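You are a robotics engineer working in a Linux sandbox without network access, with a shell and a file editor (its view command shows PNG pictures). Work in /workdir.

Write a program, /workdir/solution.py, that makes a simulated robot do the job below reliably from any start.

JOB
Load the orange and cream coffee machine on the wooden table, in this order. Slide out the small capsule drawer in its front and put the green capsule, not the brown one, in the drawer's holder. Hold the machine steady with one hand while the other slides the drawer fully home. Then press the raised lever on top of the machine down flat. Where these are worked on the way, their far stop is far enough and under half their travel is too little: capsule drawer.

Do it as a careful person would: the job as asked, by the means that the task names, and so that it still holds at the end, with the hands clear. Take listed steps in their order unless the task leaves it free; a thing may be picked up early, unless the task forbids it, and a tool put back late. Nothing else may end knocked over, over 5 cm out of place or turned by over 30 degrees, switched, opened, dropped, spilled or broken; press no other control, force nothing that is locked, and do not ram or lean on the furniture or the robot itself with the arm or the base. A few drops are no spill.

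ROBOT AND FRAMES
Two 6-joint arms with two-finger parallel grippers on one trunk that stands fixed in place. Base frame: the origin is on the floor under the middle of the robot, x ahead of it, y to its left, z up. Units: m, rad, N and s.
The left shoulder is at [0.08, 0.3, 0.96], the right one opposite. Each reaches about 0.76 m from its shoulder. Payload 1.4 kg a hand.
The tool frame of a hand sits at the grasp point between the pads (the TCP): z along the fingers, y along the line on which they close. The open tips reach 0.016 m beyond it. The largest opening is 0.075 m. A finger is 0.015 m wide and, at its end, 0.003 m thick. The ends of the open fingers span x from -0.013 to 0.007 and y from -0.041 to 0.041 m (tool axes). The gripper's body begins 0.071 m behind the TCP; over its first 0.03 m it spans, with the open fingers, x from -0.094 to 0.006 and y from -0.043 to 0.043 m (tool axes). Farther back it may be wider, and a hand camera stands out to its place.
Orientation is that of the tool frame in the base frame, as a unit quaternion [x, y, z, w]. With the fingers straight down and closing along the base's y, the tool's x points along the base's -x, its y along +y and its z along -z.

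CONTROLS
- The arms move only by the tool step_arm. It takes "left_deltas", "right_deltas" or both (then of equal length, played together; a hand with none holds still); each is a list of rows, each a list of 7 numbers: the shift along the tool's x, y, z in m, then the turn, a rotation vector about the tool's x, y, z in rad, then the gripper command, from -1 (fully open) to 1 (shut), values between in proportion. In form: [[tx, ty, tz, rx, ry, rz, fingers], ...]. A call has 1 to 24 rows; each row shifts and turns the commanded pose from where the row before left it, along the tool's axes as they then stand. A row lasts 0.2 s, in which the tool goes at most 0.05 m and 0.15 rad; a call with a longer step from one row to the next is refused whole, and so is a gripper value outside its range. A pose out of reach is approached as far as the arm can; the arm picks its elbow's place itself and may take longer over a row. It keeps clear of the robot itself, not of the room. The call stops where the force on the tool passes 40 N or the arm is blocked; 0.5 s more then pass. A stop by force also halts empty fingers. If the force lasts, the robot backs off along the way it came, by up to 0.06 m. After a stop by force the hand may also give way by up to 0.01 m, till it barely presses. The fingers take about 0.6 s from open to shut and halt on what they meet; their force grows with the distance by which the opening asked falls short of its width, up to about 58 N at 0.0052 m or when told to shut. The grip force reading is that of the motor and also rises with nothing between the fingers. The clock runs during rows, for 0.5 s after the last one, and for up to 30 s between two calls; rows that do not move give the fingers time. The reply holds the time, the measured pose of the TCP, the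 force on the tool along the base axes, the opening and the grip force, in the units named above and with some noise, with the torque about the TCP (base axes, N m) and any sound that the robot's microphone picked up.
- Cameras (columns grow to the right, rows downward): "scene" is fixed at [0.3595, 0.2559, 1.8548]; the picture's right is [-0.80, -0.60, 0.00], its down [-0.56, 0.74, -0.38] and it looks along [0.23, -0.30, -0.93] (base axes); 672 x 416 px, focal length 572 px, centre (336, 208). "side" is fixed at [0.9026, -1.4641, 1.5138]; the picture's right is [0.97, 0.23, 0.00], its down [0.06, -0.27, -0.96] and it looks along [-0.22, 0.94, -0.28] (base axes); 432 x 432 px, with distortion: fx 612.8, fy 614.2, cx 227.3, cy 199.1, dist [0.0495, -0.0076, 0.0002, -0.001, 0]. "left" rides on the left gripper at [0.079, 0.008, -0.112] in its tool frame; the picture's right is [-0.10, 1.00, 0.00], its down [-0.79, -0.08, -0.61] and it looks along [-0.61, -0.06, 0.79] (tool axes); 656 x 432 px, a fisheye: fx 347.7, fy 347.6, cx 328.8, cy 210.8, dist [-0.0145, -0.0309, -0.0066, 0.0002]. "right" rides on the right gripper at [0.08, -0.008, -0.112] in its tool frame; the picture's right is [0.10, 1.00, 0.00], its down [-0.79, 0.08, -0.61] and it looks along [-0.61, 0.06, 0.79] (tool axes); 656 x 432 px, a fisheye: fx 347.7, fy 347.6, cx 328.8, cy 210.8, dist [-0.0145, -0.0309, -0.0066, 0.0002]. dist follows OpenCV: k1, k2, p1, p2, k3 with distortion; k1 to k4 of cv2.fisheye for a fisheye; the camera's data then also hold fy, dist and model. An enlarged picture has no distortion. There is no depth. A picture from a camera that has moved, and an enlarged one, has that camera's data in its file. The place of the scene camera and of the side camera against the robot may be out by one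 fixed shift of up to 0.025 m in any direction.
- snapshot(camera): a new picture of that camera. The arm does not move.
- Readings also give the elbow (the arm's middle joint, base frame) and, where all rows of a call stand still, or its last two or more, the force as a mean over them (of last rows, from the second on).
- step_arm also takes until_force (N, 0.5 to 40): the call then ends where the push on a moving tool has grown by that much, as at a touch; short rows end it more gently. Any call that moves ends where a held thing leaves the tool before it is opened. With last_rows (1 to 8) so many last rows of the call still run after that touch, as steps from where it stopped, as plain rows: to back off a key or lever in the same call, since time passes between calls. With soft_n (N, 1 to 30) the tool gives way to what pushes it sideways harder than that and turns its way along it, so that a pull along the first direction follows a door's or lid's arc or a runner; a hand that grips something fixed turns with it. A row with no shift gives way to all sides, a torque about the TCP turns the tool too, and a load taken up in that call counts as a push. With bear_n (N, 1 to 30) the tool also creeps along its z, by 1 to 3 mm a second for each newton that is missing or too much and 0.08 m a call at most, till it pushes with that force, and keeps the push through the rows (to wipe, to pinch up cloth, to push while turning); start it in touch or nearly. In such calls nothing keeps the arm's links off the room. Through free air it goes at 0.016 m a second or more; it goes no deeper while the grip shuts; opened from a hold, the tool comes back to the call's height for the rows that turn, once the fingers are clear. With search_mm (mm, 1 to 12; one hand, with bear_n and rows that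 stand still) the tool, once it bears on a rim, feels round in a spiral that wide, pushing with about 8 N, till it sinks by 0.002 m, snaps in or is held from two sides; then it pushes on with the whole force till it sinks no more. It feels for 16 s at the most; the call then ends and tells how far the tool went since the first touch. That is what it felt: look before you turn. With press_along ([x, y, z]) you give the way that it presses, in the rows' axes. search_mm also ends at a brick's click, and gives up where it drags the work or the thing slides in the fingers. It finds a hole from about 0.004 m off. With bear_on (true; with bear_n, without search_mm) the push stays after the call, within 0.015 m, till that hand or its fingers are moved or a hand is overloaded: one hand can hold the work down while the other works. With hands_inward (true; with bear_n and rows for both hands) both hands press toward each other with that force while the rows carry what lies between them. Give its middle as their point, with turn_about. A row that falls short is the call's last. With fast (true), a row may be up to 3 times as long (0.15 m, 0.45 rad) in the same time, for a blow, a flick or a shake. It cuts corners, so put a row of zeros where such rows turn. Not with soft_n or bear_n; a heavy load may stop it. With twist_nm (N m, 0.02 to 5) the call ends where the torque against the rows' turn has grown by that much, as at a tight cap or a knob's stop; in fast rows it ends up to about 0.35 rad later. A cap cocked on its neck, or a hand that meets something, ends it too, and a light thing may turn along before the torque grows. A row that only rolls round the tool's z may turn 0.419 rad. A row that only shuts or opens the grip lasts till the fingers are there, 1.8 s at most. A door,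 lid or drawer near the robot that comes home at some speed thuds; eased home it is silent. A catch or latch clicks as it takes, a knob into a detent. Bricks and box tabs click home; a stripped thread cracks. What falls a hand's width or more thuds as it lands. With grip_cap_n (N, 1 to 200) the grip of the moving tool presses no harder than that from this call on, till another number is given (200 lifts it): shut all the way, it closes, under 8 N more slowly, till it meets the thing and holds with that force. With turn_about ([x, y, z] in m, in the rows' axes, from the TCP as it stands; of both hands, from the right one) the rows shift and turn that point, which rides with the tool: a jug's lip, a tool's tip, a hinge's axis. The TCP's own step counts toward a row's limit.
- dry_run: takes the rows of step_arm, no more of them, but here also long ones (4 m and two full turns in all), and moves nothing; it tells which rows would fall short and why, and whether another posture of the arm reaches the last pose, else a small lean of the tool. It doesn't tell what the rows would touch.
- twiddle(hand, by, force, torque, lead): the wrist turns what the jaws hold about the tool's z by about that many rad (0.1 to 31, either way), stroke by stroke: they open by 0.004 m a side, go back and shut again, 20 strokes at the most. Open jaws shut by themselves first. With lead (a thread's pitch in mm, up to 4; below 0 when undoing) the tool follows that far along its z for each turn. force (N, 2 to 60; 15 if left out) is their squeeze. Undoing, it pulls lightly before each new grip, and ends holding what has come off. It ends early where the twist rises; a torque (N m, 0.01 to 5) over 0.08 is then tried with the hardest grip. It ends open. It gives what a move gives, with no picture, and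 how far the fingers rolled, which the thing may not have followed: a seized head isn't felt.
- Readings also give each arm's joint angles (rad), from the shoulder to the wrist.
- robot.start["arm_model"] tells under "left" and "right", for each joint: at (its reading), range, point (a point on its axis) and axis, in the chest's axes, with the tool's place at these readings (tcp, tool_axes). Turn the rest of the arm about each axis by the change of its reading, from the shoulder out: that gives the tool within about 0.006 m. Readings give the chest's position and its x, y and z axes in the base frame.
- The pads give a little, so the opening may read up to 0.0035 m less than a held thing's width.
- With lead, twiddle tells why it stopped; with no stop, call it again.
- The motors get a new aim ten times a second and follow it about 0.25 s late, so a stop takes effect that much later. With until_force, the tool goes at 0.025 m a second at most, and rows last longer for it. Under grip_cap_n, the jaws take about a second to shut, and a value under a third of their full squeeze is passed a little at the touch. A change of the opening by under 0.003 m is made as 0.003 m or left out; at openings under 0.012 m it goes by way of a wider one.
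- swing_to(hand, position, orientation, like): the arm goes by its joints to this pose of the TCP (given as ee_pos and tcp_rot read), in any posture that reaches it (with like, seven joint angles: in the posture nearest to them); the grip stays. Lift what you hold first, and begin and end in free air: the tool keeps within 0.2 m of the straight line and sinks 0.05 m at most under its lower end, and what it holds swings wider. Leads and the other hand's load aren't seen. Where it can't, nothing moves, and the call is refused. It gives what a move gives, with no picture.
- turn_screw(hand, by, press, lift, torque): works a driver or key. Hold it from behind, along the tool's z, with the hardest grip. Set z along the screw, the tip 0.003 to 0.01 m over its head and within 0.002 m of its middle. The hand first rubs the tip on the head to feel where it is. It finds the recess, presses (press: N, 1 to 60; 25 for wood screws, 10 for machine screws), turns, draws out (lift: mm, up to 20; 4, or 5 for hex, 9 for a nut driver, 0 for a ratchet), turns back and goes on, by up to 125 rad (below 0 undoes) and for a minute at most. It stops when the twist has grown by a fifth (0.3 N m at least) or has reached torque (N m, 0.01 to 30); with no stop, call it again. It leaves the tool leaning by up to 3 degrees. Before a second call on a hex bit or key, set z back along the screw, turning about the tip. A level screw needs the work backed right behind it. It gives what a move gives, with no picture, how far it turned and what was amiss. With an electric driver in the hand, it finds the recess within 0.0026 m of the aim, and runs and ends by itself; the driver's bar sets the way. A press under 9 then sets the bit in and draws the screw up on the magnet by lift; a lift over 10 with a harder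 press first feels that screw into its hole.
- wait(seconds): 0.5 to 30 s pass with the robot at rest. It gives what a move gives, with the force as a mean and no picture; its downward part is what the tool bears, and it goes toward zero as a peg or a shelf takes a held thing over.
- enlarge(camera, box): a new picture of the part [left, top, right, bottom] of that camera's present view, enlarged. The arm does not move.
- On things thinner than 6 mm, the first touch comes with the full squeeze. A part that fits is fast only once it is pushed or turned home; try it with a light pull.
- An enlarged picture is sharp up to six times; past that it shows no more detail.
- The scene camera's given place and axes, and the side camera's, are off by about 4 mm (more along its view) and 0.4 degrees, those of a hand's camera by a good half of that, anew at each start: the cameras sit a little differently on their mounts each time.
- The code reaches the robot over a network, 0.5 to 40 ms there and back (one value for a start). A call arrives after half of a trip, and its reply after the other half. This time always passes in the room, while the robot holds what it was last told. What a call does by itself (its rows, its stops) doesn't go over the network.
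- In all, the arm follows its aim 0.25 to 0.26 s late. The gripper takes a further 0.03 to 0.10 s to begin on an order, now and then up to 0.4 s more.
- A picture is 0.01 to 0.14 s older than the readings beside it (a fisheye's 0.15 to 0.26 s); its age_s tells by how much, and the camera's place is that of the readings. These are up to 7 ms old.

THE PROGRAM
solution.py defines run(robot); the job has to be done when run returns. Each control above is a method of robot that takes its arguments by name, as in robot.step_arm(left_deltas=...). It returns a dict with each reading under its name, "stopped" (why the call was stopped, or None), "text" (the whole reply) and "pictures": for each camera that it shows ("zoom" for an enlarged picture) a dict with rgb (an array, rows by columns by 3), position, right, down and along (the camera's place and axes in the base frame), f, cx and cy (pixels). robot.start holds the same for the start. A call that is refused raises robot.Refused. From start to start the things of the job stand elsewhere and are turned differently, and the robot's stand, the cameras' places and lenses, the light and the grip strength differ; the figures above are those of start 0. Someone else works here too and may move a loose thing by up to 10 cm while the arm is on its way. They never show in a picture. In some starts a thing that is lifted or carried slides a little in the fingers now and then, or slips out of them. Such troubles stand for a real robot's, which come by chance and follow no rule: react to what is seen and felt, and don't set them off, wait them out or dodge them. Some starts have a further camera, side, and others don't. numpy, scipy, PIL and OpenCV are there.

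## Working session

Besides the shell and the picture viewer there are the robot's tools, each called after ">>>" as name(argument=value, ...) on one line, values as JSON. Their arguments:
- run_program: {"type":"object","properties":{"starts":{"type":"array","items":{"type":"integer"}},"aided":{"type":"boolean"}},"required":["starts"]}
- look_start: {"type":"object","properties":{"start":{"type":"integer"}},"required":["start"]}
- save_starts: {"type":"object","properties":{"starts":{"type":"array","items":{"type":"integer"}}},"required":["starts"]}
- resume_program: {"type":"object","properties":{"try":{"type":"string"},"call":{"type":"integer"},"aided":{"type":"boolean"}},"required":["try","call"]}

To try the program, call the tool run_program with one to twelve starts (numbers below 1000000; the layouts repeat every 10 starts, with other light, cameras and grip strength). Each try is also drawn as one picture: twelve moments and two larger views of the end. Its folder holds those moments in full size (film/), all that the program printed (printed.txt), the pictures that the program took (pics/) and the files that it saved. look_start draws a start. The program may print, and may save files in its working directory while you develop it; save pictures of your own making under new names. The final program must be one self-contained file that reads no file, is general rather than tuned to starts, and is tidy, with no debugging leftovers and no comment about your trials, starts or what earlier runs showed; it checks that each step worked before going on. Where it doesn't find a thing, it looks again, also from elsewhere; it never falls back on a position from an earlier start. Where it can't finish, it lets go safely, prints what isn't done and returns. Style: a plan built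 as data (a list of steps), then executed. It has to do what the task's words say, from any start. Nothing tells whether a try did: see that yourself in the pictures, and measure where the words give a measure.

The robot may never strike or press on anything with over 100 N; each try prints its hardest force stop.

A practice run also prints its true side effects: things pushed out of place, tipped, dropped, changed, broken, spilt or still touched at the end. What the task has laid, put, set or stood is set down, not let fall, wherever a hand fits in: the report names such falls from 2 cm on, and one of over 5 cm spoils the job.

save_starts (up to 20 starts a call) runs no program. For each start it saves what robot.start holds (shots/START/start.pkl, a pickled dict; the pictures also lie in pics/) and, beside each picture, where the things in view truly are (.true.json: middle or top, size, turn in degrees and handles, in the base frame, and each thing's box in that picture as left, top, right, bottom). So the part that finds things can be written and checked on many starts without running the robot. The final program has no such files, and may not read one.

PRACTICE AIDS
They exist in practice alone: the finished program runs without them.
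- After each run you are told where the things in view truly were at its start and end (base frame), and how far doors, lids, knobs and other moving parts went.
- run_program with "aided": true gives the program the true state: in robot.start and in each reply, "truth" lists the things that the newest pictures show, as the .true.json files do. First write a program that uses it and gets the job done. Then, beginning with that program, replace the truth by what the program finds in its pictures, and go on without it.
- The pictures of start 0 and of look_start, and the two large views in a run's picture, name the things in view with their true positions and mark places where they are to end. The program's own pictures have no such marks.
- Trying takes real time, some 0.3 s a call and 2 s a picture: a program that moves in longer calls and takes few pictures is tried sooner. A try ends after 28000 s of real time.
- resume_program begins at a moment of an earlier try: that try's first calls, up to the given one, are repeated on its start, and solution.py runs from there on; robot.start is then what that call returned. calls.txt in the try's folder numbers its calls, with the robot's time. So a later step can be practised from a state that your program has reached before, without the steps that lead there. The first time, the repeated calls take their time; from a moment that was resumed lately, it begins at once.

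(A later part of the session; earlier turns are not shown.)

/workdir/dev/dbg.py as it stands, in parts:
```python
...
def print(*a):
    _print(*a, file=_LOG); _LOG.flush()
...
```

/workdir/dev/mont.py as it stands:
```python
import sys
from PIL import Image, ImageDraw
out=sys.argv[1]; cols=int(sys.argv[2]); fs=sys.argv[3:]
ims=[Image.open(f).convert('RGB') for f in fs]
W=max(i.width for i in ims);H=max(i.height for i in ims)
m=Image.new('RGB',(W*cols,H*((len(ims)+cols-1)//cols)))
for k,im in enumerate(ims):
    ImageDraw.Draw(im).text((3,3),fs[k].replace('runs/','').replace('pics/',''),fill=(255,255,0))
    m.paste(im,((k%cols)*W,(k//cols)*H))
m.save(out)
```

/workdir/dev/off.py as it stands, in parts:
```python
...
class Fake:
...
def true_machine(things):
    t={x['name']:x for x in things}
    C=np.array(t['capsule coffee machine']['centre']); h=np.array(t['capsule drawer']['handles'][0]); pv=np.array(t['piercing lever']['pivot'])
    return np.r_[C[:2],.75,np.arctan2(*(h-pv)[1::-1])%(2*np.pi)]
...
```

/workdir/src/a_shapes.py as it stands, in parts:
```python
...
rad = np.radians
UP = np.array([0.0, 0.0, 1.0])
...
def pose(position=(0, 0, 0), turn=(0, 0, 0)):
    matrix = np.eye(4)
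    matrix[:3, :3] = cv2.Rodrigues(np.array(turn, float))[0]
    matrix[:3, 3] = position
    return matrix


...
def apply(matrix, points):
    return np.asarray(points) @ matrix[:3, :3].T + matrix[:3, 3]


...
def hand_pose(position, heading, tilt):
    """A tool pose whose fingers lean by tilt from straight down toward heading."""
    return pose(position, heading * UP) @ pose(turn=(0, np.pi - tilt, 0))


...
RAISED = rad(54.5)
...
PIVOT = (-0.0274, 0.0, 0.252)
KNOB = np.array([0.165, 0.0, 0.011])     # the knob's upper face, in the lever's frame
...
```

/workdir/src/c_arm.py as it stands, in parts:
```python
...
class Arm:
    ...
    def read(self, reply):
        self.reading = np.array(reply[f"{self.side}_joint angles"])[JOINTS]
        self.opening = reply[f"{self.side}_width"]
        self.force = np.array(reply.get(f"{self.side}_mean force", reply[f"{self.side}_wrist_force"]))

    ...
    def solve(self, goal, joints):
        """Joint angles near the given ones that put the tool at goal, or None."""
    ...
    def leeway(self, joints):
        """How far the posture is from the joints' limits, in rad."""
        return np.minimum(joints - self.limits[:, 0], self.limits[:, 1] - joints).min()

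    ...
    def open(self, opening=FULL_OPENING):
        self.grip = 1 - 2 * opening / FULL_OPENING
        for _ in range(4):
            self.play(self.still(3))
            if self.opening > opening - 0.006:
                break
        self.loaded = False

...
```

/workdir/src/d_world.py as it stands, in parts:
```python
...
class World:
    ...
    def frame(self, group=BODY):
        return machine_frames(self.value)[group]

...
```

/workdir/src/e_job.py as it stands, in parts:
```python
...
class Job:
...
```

```bash
cd /workdir/runs/008_start2; ls | head -60 | tr '\n' ' '; cut -c1-230 log.txt
```

```text
calls.txt film film.png fits.pkl log.txt pics printed.txt solution.py v002_m.jpg v004_m.jpg v006_m.jpg v018_m.jpg v022_c.jpg v024_m.jpg v026_c.jpg v028_c.jpg v030_c.jpg v038_c.jpg v040_c.jpg v041_m.jpg v044_c.jpg v045_m.jpg v054_m.jpg v055_c.jpg v057_m.jpg v061_m.jpg v067_m.jpg v069_m.jpg v086_m.jpg > find_machine
  #1 pic scene s=0.0001 C=[0.355, -0.065, 0.764]/0 M=[0.602, 0.03]/-90.0/0 lev=54.4 C=[0.35, -0.24, 0.764]/0
  #2 pic scene s=0.0001 C=[0.355, -0.065, 0.764]/0 M=[0.602, 0.03]/-90.0/0 lev=54.4 C=[0.35, -0.24, 0.764]/0
     machine fit n 116 share 0.81 s -0.0000 lev 54.6 corr [ 13.9 -12.9  38.6]
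     machine fit n 117 share 0.82 s -0.0000 lev 54.6 corr [ -5.1  -0.7 -10.9]
     machine fit n 117 share 0.82 s -0.0000 lev 54.6 corr [14.6 -0.5 38.6]
> open_drawer
> grip_tab
> survey left
  #3 t3.7 l n11  uvz [247.3  -2.3 262.5] F(uvz) [-0.6  1.5  0.2] w 0.0751  
  #4 pic left s=0.0001 C=[0.355, -0.065, 0.764]/0 M=[0.602, 0.03]/-90.0/0 lev=54.4 C=[0.35, -0.24, 0.764]/0
     machine fit n 140 share 0.73 s 0.0000 lev 54.6 corr [  9.8 -17.6   8.6]
  #5 t5.5 l n5  uvz [195.7   1.7 197.5] F(uvz) [ 2.1 -1.   1.3] w 0.0751  
  #6 pic left s=0.0001 C=[0.355, -0.065, 0.764]/0 M=[0.602, 0.03]/-90.0/0 lev=54.4 C=[0.35, -0.24, 0.764]/0
     machine fit n 107 share 0.61 s 0.0001 lev 54.6 corr [ 1.5 -2.1 -1.8]
  #7 t7.0 l n4  uvz [162.2  -0.5 179. ] F(uvz) [ 4.7 -1.6 -0.6] w 0.0751  
  #8 t7.9 l n2  uvz [162.   -1.4 174.4] F(uvz) [ 5.2 -2.9 -1.7] w 0.0751  
  #9 t8.8 l n2  uvz [161.6  -1.7 176.1] F(uvz) [ 4.3 -4.  -1.4] w 0.0751  
  #10 t9.7 l n2  uvz [161.6  -0.7 177. ] F(uvz) [ 1.9  1.5 -0.6] w 0.0751  
     settled [-1.5  0.7  1. ]
  #11 t12.0 l n2 {'grip_cap_n': 30} uvz [161.9   0.4 178.1] F(uvz) [ 1.3  1.5 -0.3] w 0.0437  
  #12 t12.9 l n2 {'grip_cap_n': 30} uvz [162.1   0.2 177.7] F(uvz) [ 1.2  1.1 -0.3] w 0.0437  
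  #13 t15.7 l n11  uvz [227.    1.5 177.5] F(uvz) [-4.2  2.7 -0.2] w 0.0437  
  #14 t16.8 l n3  uvz [230.6   2.  178.1] F(uvz) [-2.  -0.7 -0.7] w 0.0437  
> leave_tab
  #15 t18.1 l n3  uvz [230.8   2.5 181.7] F(uvz) [-1.5 -0.1 -3.1] w 0.0747  
  #16 t19.2 l n3  uvz [270.1   3.7 217.8] F(uvz) [-1.9 -0.4 -1.4] w 0.0747  
> survey left
  #17 t20.5 l n4  uvz [316.3  -1.8 260.2] F(uvz) [-1.   0.9 -2. ] w 0.0747  
  #18 pic left s=0.0668 C=[0.355, -0.065, 0.764]/0 M=[0.602, 0.03]/-90.0/0 lev=54.4 C=[0.35, -0.24, 0.764]/0
     machine fit n 143 share 0.73 s 0.0656 lev 54.5 corr [0.4 2.4 0.6]
> take_capsule
  #19 t23.8 l n11  uvz [ 257.7 -260.4  244.4] F(uvz) [ 3.6  1.1 -4. ] w 0.0747  
  #20 t25.6 r n6  uvz [261.2 337.7 247.7] F(uvz) [-1.6 -2.   0.3] w 0.0751  
> find_capsule
  #21 pic scene s=0.0668 C=[0.355, -0.065, 0.764]/0 M=[0.602, 0.03]/-90.0/0 lev=54.4 C=[0.35, -0.24, 0.764]/0
  #22 pic scene s=0.0668 C=[0.355, -0.065, 0.764]/0 M=[0.602, 0.03]/-90.0/0 lev=54.4 C=[0.35, -0.24, 0.764]/0
     capsule overlap 0.77 (next 0.23) xyz [ 0.36  -0.058  0.769] uvz [248.   94.6  15.3] axis [ 0.001 -0.001  1.   ]
> survey right
  #23 t29.6 r n13  uvz [309.1  -2.4 254.6] F(uvz) [-1.   0.7  0.4] w 0.0751  
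  #24 pic right s=0.0668 C=[0.355, -0.065, 0.764]/0 M=[0.602, 0.03]/-90.0/0 lev=54.4
     machine fit n 142 share 0.78 s 0.0657 lev 54.6 corr [-5.4 -8.4  9.3]
  #25 t32.9 r n12  uvz [280.7 136.5  81.5] F(uvz) [2.4 2.5 1.2] w 0.0751  
  #26 pic right s=0.0668 C=[0.355, -0.065, 0.764]/0 M=[0.602, 0.03]/-90.0/0 lev=54.4 C=[0.35, -0.24, 0.764]/0
     capsule overlap 0.78 (next 0.58) xyz [ 0.369 -0.055  0.763] uvz [241.1  87.2  11.7] axis [0.02  0.026 0.999]
  #27 t34.4 r n2  uvz [274.9 131.3  74. ] F(uvz) [2.2 2.1 1.2] w 0.0751  
  #28 pic right s=0.0668 C=[0.355, -0.065, 0.764]/0 M=[0.602, 0.03]/-90.0/0 lev=54.4 C=[0.35, -0.24, 0.764]/0
     capsule overlap 0.78 (next 0.63) xyz [ 0.368 -0.055  0.763] uvz [241.9  87.6  11.5] axis [0.019 0.026 0.999]
  #29 t36.0 r n3  uvz [257.8 109.1  48.2] F(uvz) [1.6 2.3 1.7] w 0.0751  
  #30 pic right s=0.0668 C=[0.355, -0.065, 0.764]/0 M=[0.602, 0.03]/-90.0/0 lev=54.4 C=[0.35, -0.24, 0.764]/0
     capsule overlap 0.81 (next 0.69) xyz [ 0.367 -0.056  0.763] uvz [243.2  88.9  11.5] axis [0.02  0.026 0.999]
  #31 t37.9 r n4  uvz [244.4  94.4  26.2] F(uvz) [3.1 3.1 1.3] w 0.0751  
  #32 t38.8 r n2  uvz [250.   94.5  23.1] F(uvz) [-1.7  0.7  0.8] w 0.0751  
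  #33 t39.9 r n3  uvz [245.2  93.9  26. ] F(uvz) [ 1.1  0.1 -2.2] w 0.0751  
  #34 t40.8 r n2  uvz [246.8  94.2  25.3] F(uvz) [-0.9 -1.1 -1.9] w 0.0751  
     settled [-0.  -0.4  0.1]
  #35 t44.3 r n2 {'grip_cap_n': 12} uvz [248.1  94.   24.9] F(uvz) [-0.4 -0.5 -0.8] w 0.0381  
  #36 t45.2 r n2 {'grip_cap_n': 12} uvz [248.1  94.   24.9] F(uvz) [-0.4 -0.   0.1] w 0.0381  
  #37 t46.9 r n6  uvz [259.4 105.8  77.4] F(uvz) [-0.5 -0.8 -1.8] w 0.0381  
  #38 pic right s=0.0668 C=[0.342, -0.076, 0.816]/0 M=[0.602, 0.03]/-90.0/0 lev=54.4 C=[0.35, -0.24, 0.764]/0
     capsule overlap 0.93 (next -1.00) xyz [ 0.355 -0.069  0.816] uvz [255.3 101.3  64.4] axis [0.026 0.038 0.999]
     in hand [ 4.9 -0.8 13.5] [-0.673  0.008 -0.739]
> set_capsule
  #39 t51.2 r n16  uvz [161.1  -0.6 264.9] F(uvz) [-0.3 -0.6  1.6] w 0.0381  
  #40 pic right s=0.0668 C=[0.441, 0.034, 1.004]/2 M=[0.602, 0.03]/-90.0/0 lev=54.4
     capsule overlap 0.94 (next -1.00) xyz [0.453 0.033 1.004] uvz [156.5  -0.1 252.2] axis [ 0.022 -0.012  1.   ]
     in hand [ 5.3 -0.5 12.5] [-0.664  0.018 -0.748]
  #41 pic right s=0.0668 C=[0.441, 0.034, 1.004]/2 M=[0.602, 0.03]/-90.0/0 lev=54.4
     machine fit n 97 share 0.75 s 0.0669 lev 54.6 corr [ 1.6 -4.5  2. ]
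  #42 t53.5 r n6  uvz [161.5  -1.7 220.5] F(uvz) [ 1.1  0.9 -0.6] w 0.0381  
  #43 t54.4 r n2  uvz [162.7  -1.  223.4] F(uvz) [-3.7 -3.9  1.7] w 0.0381  
     settled [-0.5  0.6 -0. ]
  #44 pic right s=0.0668 C=[0.441, 0.03, 0.96]/3 M=[0.602, 0.03]/-90.0/0 lev=54.4
     capsule overlap 0.89 (next -1.00) xyz [0.446 0.031 0.963] uvz [160.5  -0.5 211.5] axis [0.029 0.005 1.   ]
     in hand [ 6.2 -0.8 10.3] [-0.645  0.016 -0.764]
  #45 pic right s=0.0668 C=[0.441, 0.03, 0.96]/3 M=[0.602, 0.03]/-90.0/0 lev=54.4
     machine fit n 139 share 0.74 s 0.0669 lev 54.6 corr [-0.5  1.1 -0.6]
  #46 t56.7 r n6  uvz [160.3  -0.1 202.9] F(uvz) [2.  1.  1.2] w 0.0381  
  #47 t57.6 r n2  uvz [159.8  -0.9 203. ] F(uvz) [ 4.1  3.2 -1.2] w 0.0381  
  #48 t58.5 r n2  uvz [158.4  -1.4 203.2] F(uvz) [1.3 0.9 2.8] w 0.0381  
  #49 t59.4 r n2  uvz [158.5  -1.  202. ] F(uvz) [-0.4 -0.9  3.6] w 0.0381  
     settled [ 1.3  0.4 -1.6]
  #50 t60.7 r n3  uvz [157.7  -7.5 202.1] F(uvz) [-0.1 -1.4  2.6] w 0.0559  
  #51 t62.2 r n5  uvz [159.2  -6.  232.9] F(uvz) [ 2.4  2.2 -1.4] w 0.0562  
  #52 t63.5 r n3  uvz [159.3  -6.3 235.5] F(uvz) [ 3.7  4.2 -2.4] w 0.0751  
> survey right
  #53 t65.5 r n7  uvz [309.4  -1.6 258.4] F(uvz) [-1.3 -2.3  0.9] w 0.0751  
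  #54 pic right s=0.0620 C=[0.447, 0.031, 0.939]/0 M=[0.602, 0.03]/-90.0/0 lev=54.4
     machine fit n 109 share 0.56 s 0.0670 lev 54.6 corr [-0.3  1.  -1.4]
  #55 pic right s=0.0620 C=[0.447, 0.031, 0.939]/0 M=[0.602, 0.03]/-90.0/0 lev=54.4
     capsule overlap 0.62 (next 0.58) xyz [0.456 0.032 0.94 ] uvz [150.2  -1.8 188.4] axis [0.016 0.001 1.   ]
seat (array([ 7.745,  1.84 , -0.068]), np.float64(0.9998647821070128))
> hold_machine
> survey right
  #56 t67.3 r n2  uvz [314.    2.6 259.4] F(uvz) [ 0.3  5.4 -4.1] w 0.0751  
  #57 pic right s=0.0620 C=[0.447, 0.031, 0.939]/0 M=[0.602, 0.03]/-90.0/0 lev=54.4
     machine fit n 114 share 0.58 s 0.0669 lev 54.6 corr [-1.  -0.   0.9]
  #58 t71.3 r n2 {'grip_cap_n': 30} uvz [313.4   1.3 262.6] F(uvz) [-0.5 -0.3 -0.9] w 0.0000  
  #59 t72.2 r n2 {'grip_cap_n': 30} uvz [313.4   1.3 262.6] F(uvz) [-0.3  0.7 -1.2] w 0.0000  
hold 1.0 [55. 70.] 0.04
  #60 t75.4 r n11  uvz [ 44.3  55.9 304.4] F(uvz) [-1.  -0.7  0.9] w 0.0000  
  #61 pic right s=0.0620 C=[0.447, 0.031, 0.939]/0 M=[0.602, 0.03]/-90.0/0 lev=54.4
     machine fit n 120 share 0.62 s 0.0669 lev 54.6 corr [0.9 0.4 4. ]
  #62 t77.0 r n4  uvz [ 43.6  55.6 260.3] F(uvz) [-7.5 -2.5  2. ] w 0.0000  
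  #63 t77.9 r n2  uvz [ 45.1  56.  262.6] F(uvz) [ 3.2  0.3 -2. ] w 0.0000  
     settled [-0.6 -0.7  1.9]
  #64 t79.2 r n4  uvz [ 43.   51.5 258. ] F(uvz) [-5.1 -1.8  2.4] w 0.0000  
  #65 t80.9 r n6 {'bear_n': 15, 'bear_on': True} uvz [ 32.1  44.  255.4] F(uvz) [-8.2 -2.6  5.8] w 0.0000  
> shut_drawer
> grip_tab
> survey left
  #66 t83.7 l n11  uvz [313.2  -1.2 260.6] F(uvz) [ 0.1 -4.4 -2. ] w 0.0747  
  #67 pic left s=0.0620 C=[0.447, 0.031, 0.939]/0 M=[0.602, 0.03]/-90.0/0 lev=54.4
     machine fit n 107 share 0.57 s 0.0669 lev 54.6 corr [0.7 0.4 0.5]
  #68 t85.3 l n4  uvz [262.   -1.4 205.8] F(uvz) [0.4 0.4 2.7] w 0.0747  
  #69 pic left s=0.0620 C=[0.447, 0.031, 0.939]/0 M=[0.602, 0.03]/-90.0/0 lev=54.4 C=[0.35, -0.24, 0.764]/0
     machine fit n 115 share 0.65 s 0.0669 lev 54.6 corr [-0.1  2.2  1.1]
  #70 t87.0 l n5  uvz [227.8   0.1 177.1] F(uvz) [0.8 0.  1.4] w 0.0747  
     settled [-0.9 -0.1  0.9]
  #71 t89.3 l n2 {'grip_cap_n': 30} uvz [227.9   2.5 176.1] F(uvz) [ 1.  -0.   1.1] w 0.0437  
  #72 t90.3 l n2 {'grip_cap_n': 30} uvz [227.9   2.5 176.1] F(uvz) [ 0.3 -0.1  1.7] w 0.0437  
  #73 t92.6 l n9  uvz [173.6   3.7 175.6] F(uvz) [ 2.9 -3.2 -0.5] w 0.0437  
  #74 t94.1 l n5  uvz [165.2   3.3 175.2] F(uvz) [ 8.  -4.2 -0.6] w 0.0437  ['heard: click']
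  #75 pic scene s=-0.0000 C=[0.509, 0.032, 0.939]/0 M=[0.602, 0.03]/-90.0/0 lev=54.4
  #76 t95.2 l n3  uvz [165.    3.  175.2] F(uvz) [12.5 -3.8  1.1] w 0.0437  
  #77 pic scene s=-0.0000 C=[0.509, 0.032, 0.939]/0 M=[0.602, 0.03]/-90.0/0 lev=54.4
  #78 t96.4 l n3  uvz [164.1   2.5 175.1] F(uvz) [15.2 -6.   2.7] w 0.0437  
  #79 pic scene s=-0.0000 C=[0.509, 0.032, 0.939]/0 M=[0.602, 0.03]/-90.0/0 lev=54.4
  #80 t97.8 l n4  uvz [159.1   2.  175.2] F(uvz) [14.5 -4.5  3.7] w 0.0437  
  #81 pic scene s=-0.0000 C=[0.514, 0.032, 0.939]/0 M=[0.607, 0.03]/-90.0/0 lev=54.4
  #82 t98.7 l n2  uvz [162.5   4.6 175.4] F(uvz) [-7.1  6.   2.6] w 0.0437  
> leave_tab
  #83 t100.0 l n3  uvz [161.    3.3 175.3] F(uvz) [-3.8  4.   1. ] w 0.0747  
  #84 t101.1 l n3  uvz [197.7   3.1 205.6] F(uvz) [-2.7  2.7  0.9] w 0.0747  
> survey left
  #85 t102.5 l n4  uvz [245.    0.6 259.7] F(uvz) [-0.9 -0.5 -2.1] w 0.0747  
  #86 pic left s=0.0000 C=[0.514, 0.032, 0.939]/0 M=[0.607, 0.03]/-90.0/0 lev=54.4 C=[0.35, -0.24, 0.764]/0
     machine fit n 119 share 0.65 s 0.0000 lev 54.6 corr [ 2.6 -1.6 -0.9]
> release_machine
  #87 t104.4 r n4  uvz [ 35.2  45.7 298.9] F(uvz) [ 6.5  1.8 -2.7] w 0.0000  
  #88 t107.9 r n14  uvz [254.4 331.2 251.4] F(uvz) [-4.9  0.5  3.8] w 0.0000  
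> press_lever
  #89 t111.4 l n2 {'grip_cap_n': 30} uvz [247.3  -1.2 262.4] F(uvz) [-0.2 -0.6 -1.8] w 0.0000  
  #90 t112.3 l n2 {'grip_cap_n': 30} uvz [247.3  -1.2 262.4] F(uvz) [-0.2 -1.2 -1.6] w 0.0000  
  #91 t114.7 l n9  uvz [ 95.7   0.4 442.6] F(uvz) [-2.5  3.9  5.3] w 0.0000  
  #92 pic left s=0.0000 C=[0.514, 0.032, 0.939]/0 M=[0.607, 0.03]/-90.0/0 lev=54.4 C=[0.35, -0.24, 0.764]/0
!! press_lever the left arm does not reach where it has to go
Traceback (most recent call last):
  File "solution.py", line 1072, in run
    try: _run(robot)
         ~~~~^^^^^^^
  File "solution.py", line 977, in run
    step(job)
    ~~~~^^^^^
  File "solution.py", line 1050, in g
    try: r = f(self, *a, **k)
             ~^^^^^^^^^^^^^^^
  File "solution.py", line 961, in press_lever
    arm.move(self.at_knob(RAISED, 0.03))
    ~~~~~~~~^^^^^^^^^^^^^^^^^^^^^^^^^^^^
  File "solution.py", line 451, in move
    stopped = self.play(self.rows(goals, shift, min(0.13, 6 * shift)) + self.still(), **options)
                        ~~~~~~~~~^^^^^^^^^^^^^^^^^^^^^^^^^^^^^^^^^^^^
  File "solution.py", line 428, in rows
    raise Trouble(f"the {self.side} arm does not reach where it has to go")
<run_path>.Trouble: the left arm does not reach where it has to go

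belief [ 0.606  0.029  0.752  3.134  0.     0.952  0.005 -0.013 -0.008  0.002  0.002 -0.001  0.03  -0.003  0.01   0.011  0.034 -0.026  0.017  0.004 -0.018  0.013  0.05   0.038] cpu 11
```

```bash
cd /workdir/runs/008_start2; python3 ../../dev/mont.py ../../view/a.png 4 v006_m.jpg v022_c.jpg v026_c.jpg v030_c.jpg v038_c.jpg v044_c.jpg v045_m.jpg v055_c.jpg v061_m.jpg v069_m.jpg pics/077_zoom.png pics/092_zoom.png; python3 -c "
from PIL import Image
im=Image.open('/workdir/view/a.png'); im.resize((1800,int(im.height*1800/im.width)),Image.LANCZOS).save('/workdir/view/a.png')"; sed -n '63,66p' calls.txt
```

```text
63 77.9 s step_arm
64 79.2 s step_arm
65 80.9 s step_arm
66 83.7 s step_armTraceback (most recent call last):
  File "/workdir/runs/008_start2/../../dev/mont.py", line 4, in <module>
    ims=[Image.open(f).convert('RGB') for f in fs]
         ~~~~~~~~~~^^^
    fp = builtins.open(filename, "rb")
FileNotFoundError: [Errno 2] No such file or directory: 'pics/077_zoom.png'
```

View /workdir/view/a.png

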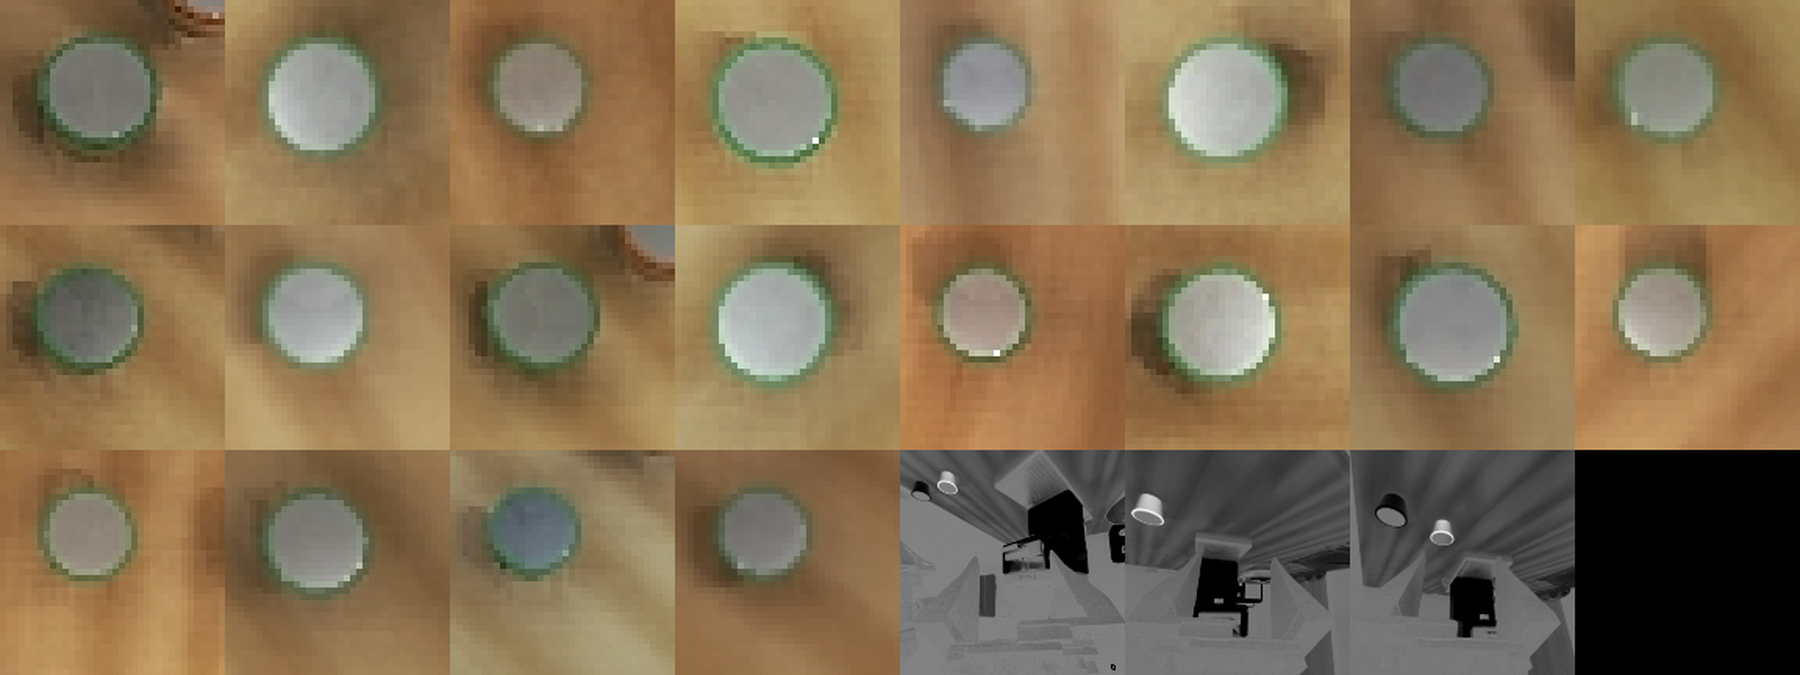

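```bash
cd /workdir; cat > dev/m.py <<'E'
import sys, os
from PIL import Image, ImageDraw
cols=int(sys.argv[1]); cell=int(sys.argv[2]); fs=[f for f in sys.argv[3:] if os.path.exists(f) or print('missing',f)]
m=Image.new('RGB',(cols*cell,cell*((len(fs)+cols-1)//cols)))
for k,f in enumerate(fs):
    im=Image.open(f).convert('RGB'); s=cell/max(im.size); im=im.resize((int(im.width*s),int(im.height*s)),Image.LANCZOS)
    ImageDraw.Draw(im).text((2,2),'/'.join(f.split('/')[-2:]),fill=(255,255,0)); m.paste(im,((k%cols)*cell,(k//cols)*cell))
m.save('/workdir/view/a.png')
E
cd runs/008_start2; ls pics | grep png | tr '\n' ' '; python3 ../../dev/m.py 4 420 v006_m.jpg v022_c.jpg v026_c.jpg v030_c.jpg v038_c.jpg v044_c.jpg v045_m.jpg v055_c.jpg v061_m.jpg v069_m.jpg $(ls pics/07[5-9]_zoom.png pics/08[01]_zoom.png 2>/dev/null| head -1) pics/092_zoom.png
```

```text
000_left.png 000_right.png 000_scene.png 000_side.png 001_zoom.png 002_zoom.png 004_zoom.png 007_zoom.png 021_zoom.png 025_zoom.png 026_zoom.png 029_zoom.png 031_zoom.png 033_zoom.png 036_zoom.png 045_zoom.png 048_zoom.png 049_zoom.png 052_zoom.png 053_zoom.png 064_zoom.png 065_zoom.png 068_zoom.png 073_zoom.png 080_zoom.png 082_zoom.png 090_zoom.png 092_zoom.png 094_zoom.png 097_zoom.png 102_zoom.png 110_zoom.png 
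```

View /workdir/view/a.png

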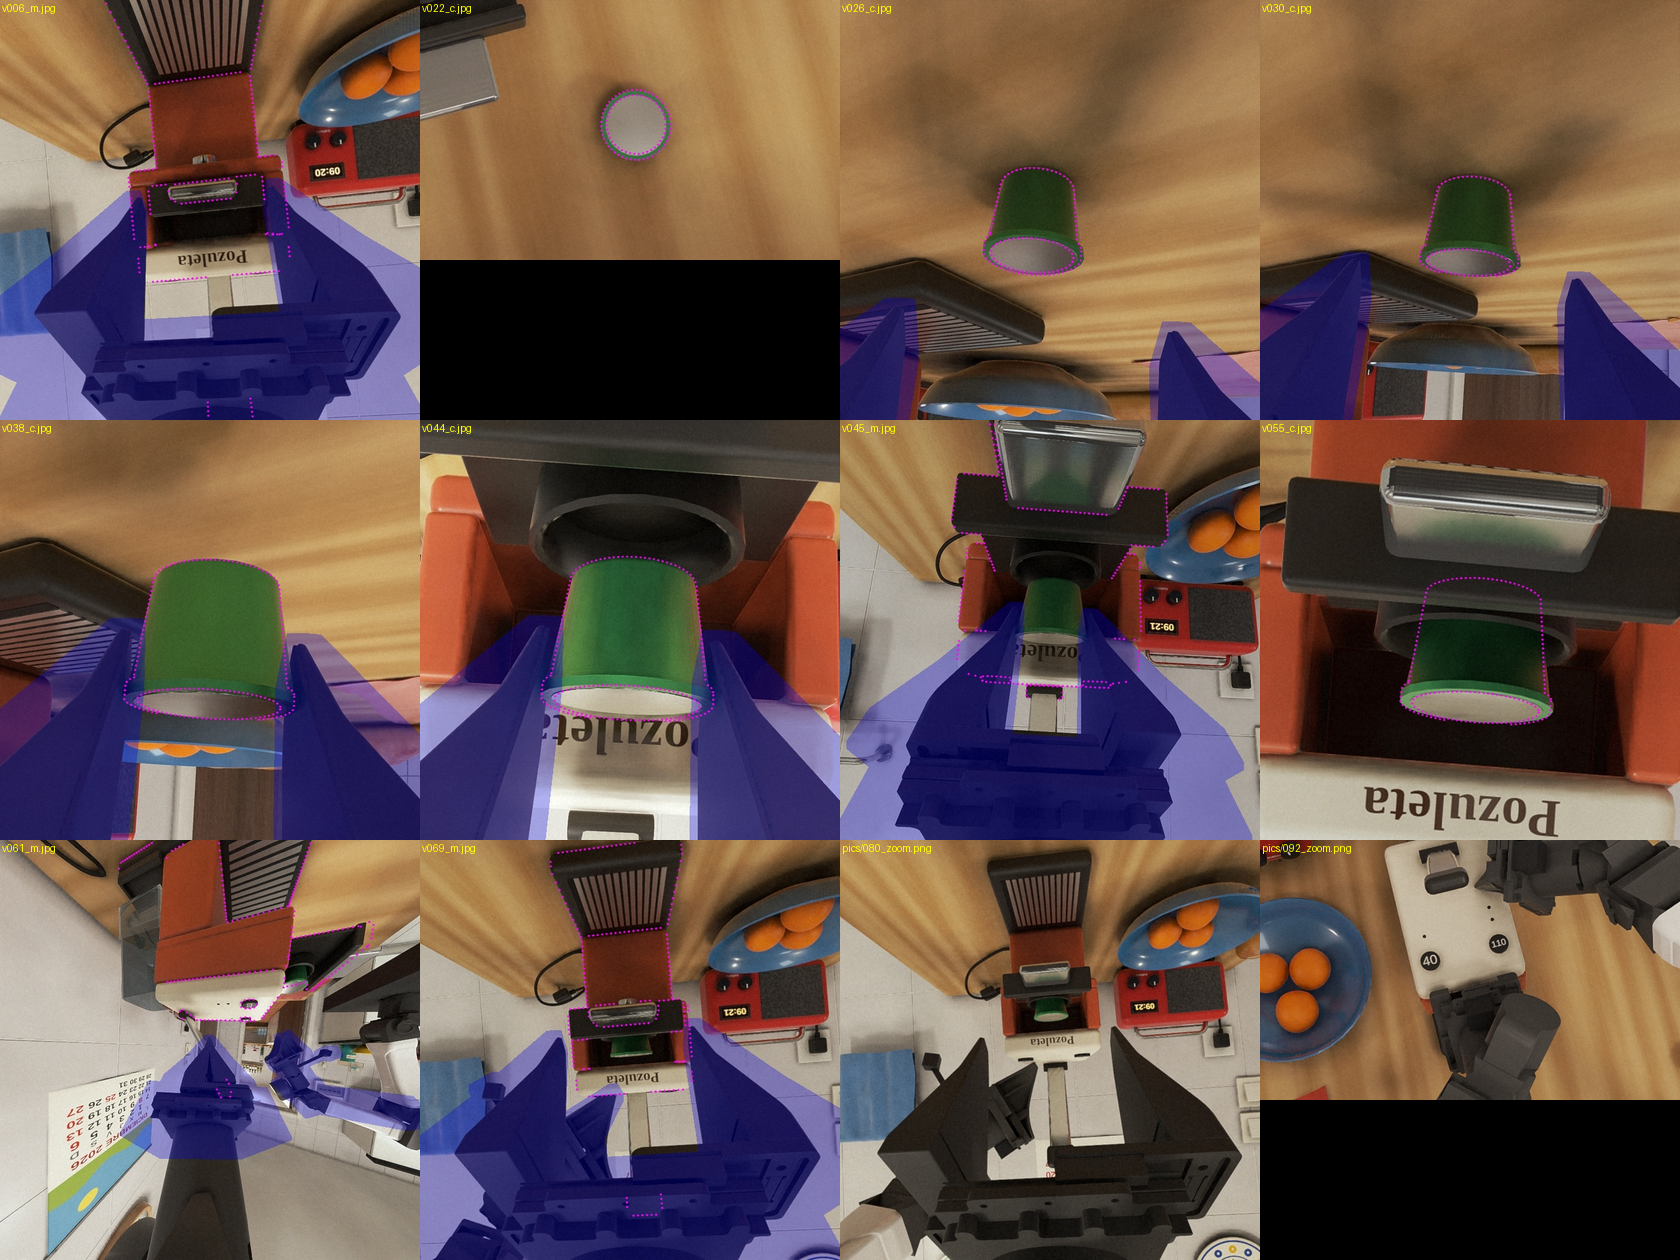

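```bash
cd /workdir; cat > dev/t4.py <<'E'
exec(open('/workdir/dev/off.py').read())
for st in range(10):
    R=Fake(st); j=Job(R); w=j.world; w.value[:4]=true_machine(R.things)
    for side,arm in w.arms.items():
        out=''
        for tilt in (55,65,75,85):
            best=None
            for sw in (0,20,40):
                L=[]
                for ang,lift in ((RAISED,0.025),(RAISED/2,0),(-0.1,0)):
                    lever=w.frame()@pose(PIVOT,(0,-ang,0))
                    g=hand_pose(apply(lever,KNOB+lift*UP),j.heading-arm.outward*rad(sw),rad(tilt))@pose((-0.006,0,0.012))
                    q=arm.solve(g,arm.rest)
                    L.append((-9,9) if q is None else (arm.leeway(q),np.minimum(q-arm.limits[:,0],arm.limits[:,1]-q).argmin()))
                m=min(L); out+=' %5.2f/%d'%m if m[0]>-9 else '   --   '
            out+=' |'
        print(st,side[0],'%4.0f'%np.degrees(j.heading),out)
E
python3 dev/t4.py
```

```text
0 l  -13    --      --      --    |   --      --      --    |   --      --      --    |  0.82/3  0.81/3  0.61/2 |
0 r  -13    --      --      --    |   --      --      --    |   --      --      --    |   --      --     0.60/2 |
1 l   20    --      --      --    |   --      --      --    |   --      --     0.38/2 |   --     0.75/4  0.86/3 |
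1 r   20    --      --      --    |   --      --      --    |   --      --      --    |  0.81/3  0.81/3  0.49/2 |
2 l    0    --      --      --    |   --     0.71/2  0.68/2 |  0.78/4  0.92/2  0.90/2 |  0.72/4  0.74/3  0.73/3 |
2 r    0    --      --      --    |   --      --      --    |  0.53/2  0.89/2  0.92/2 |  0.63/4  0.79/3  0.76/3 |
3 l   -5    --      --      --    |   --      --      --    |   --      --      --    |   --     0.34/2   --    |
3 r   -5    --      --      --    |   --      --      --    |   --      --      --    |   --     0.64/2  0.64/2 |
4 l   38    --      --      --    |   --      --      --    |   --      --      --    |   --      --     0.61/4 |
4 r   38    --      --      --    |  0.67/2   --      --    |  0.89/2  0.72/4   --    |  0.74/3  0.65/4  0.25/4 |
5 l    7    --      --      --    |   --     0.56/2  0.48/2 |  0.83/4  0.95/2  0.94/2 |  0.78/4  0.74/3  0.74/3 |
5 r    7    --      --      --    |   --      --      --    |   --      --      --    |   --      --      --    |
6 l   18    --      --      --    |   --      --      --    |   --     0.60/2  0.84/2 |  0.36/4  0.76/4  0.81/3 |
6 r   18    --      --      --    |   --      --      --    |  0.65/2  0.69/2   --    |  0.78/3  0.77/3  0.82/3 |
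7 l  -19    --      --      --    |  0.35/2  0.36/2   --    |  0.94/2  0.93/2  0.78/2 |  0.74/3  0.73/3  0.79/3 |
7 r  -19    --      --      --    |   --      --      --    |   --     0.57/2  0.87/2 |  0.27/4  0.67/4  0.82/3 |
8 l  -35    --      --      --    |   --      --      --    |   --      --      --    |  0.71/2  0.49/2   --    |
8 r  -35    --      --      --    |   --      --      --    |   --      --     0.85/2 |   --     0.51/4  0.86/3 |
9 l  -15    --      --      --    |   --      --      --    |  0.77/2  0.83/2  0.61/2 |  0.78/3  0.75/3  0.79/3 |
9 r  -15    --      --      --    |   --      --      --    |   --     0.72/2  0.90/2 |  0.39/4  0.80/4  0.79/3 |
```

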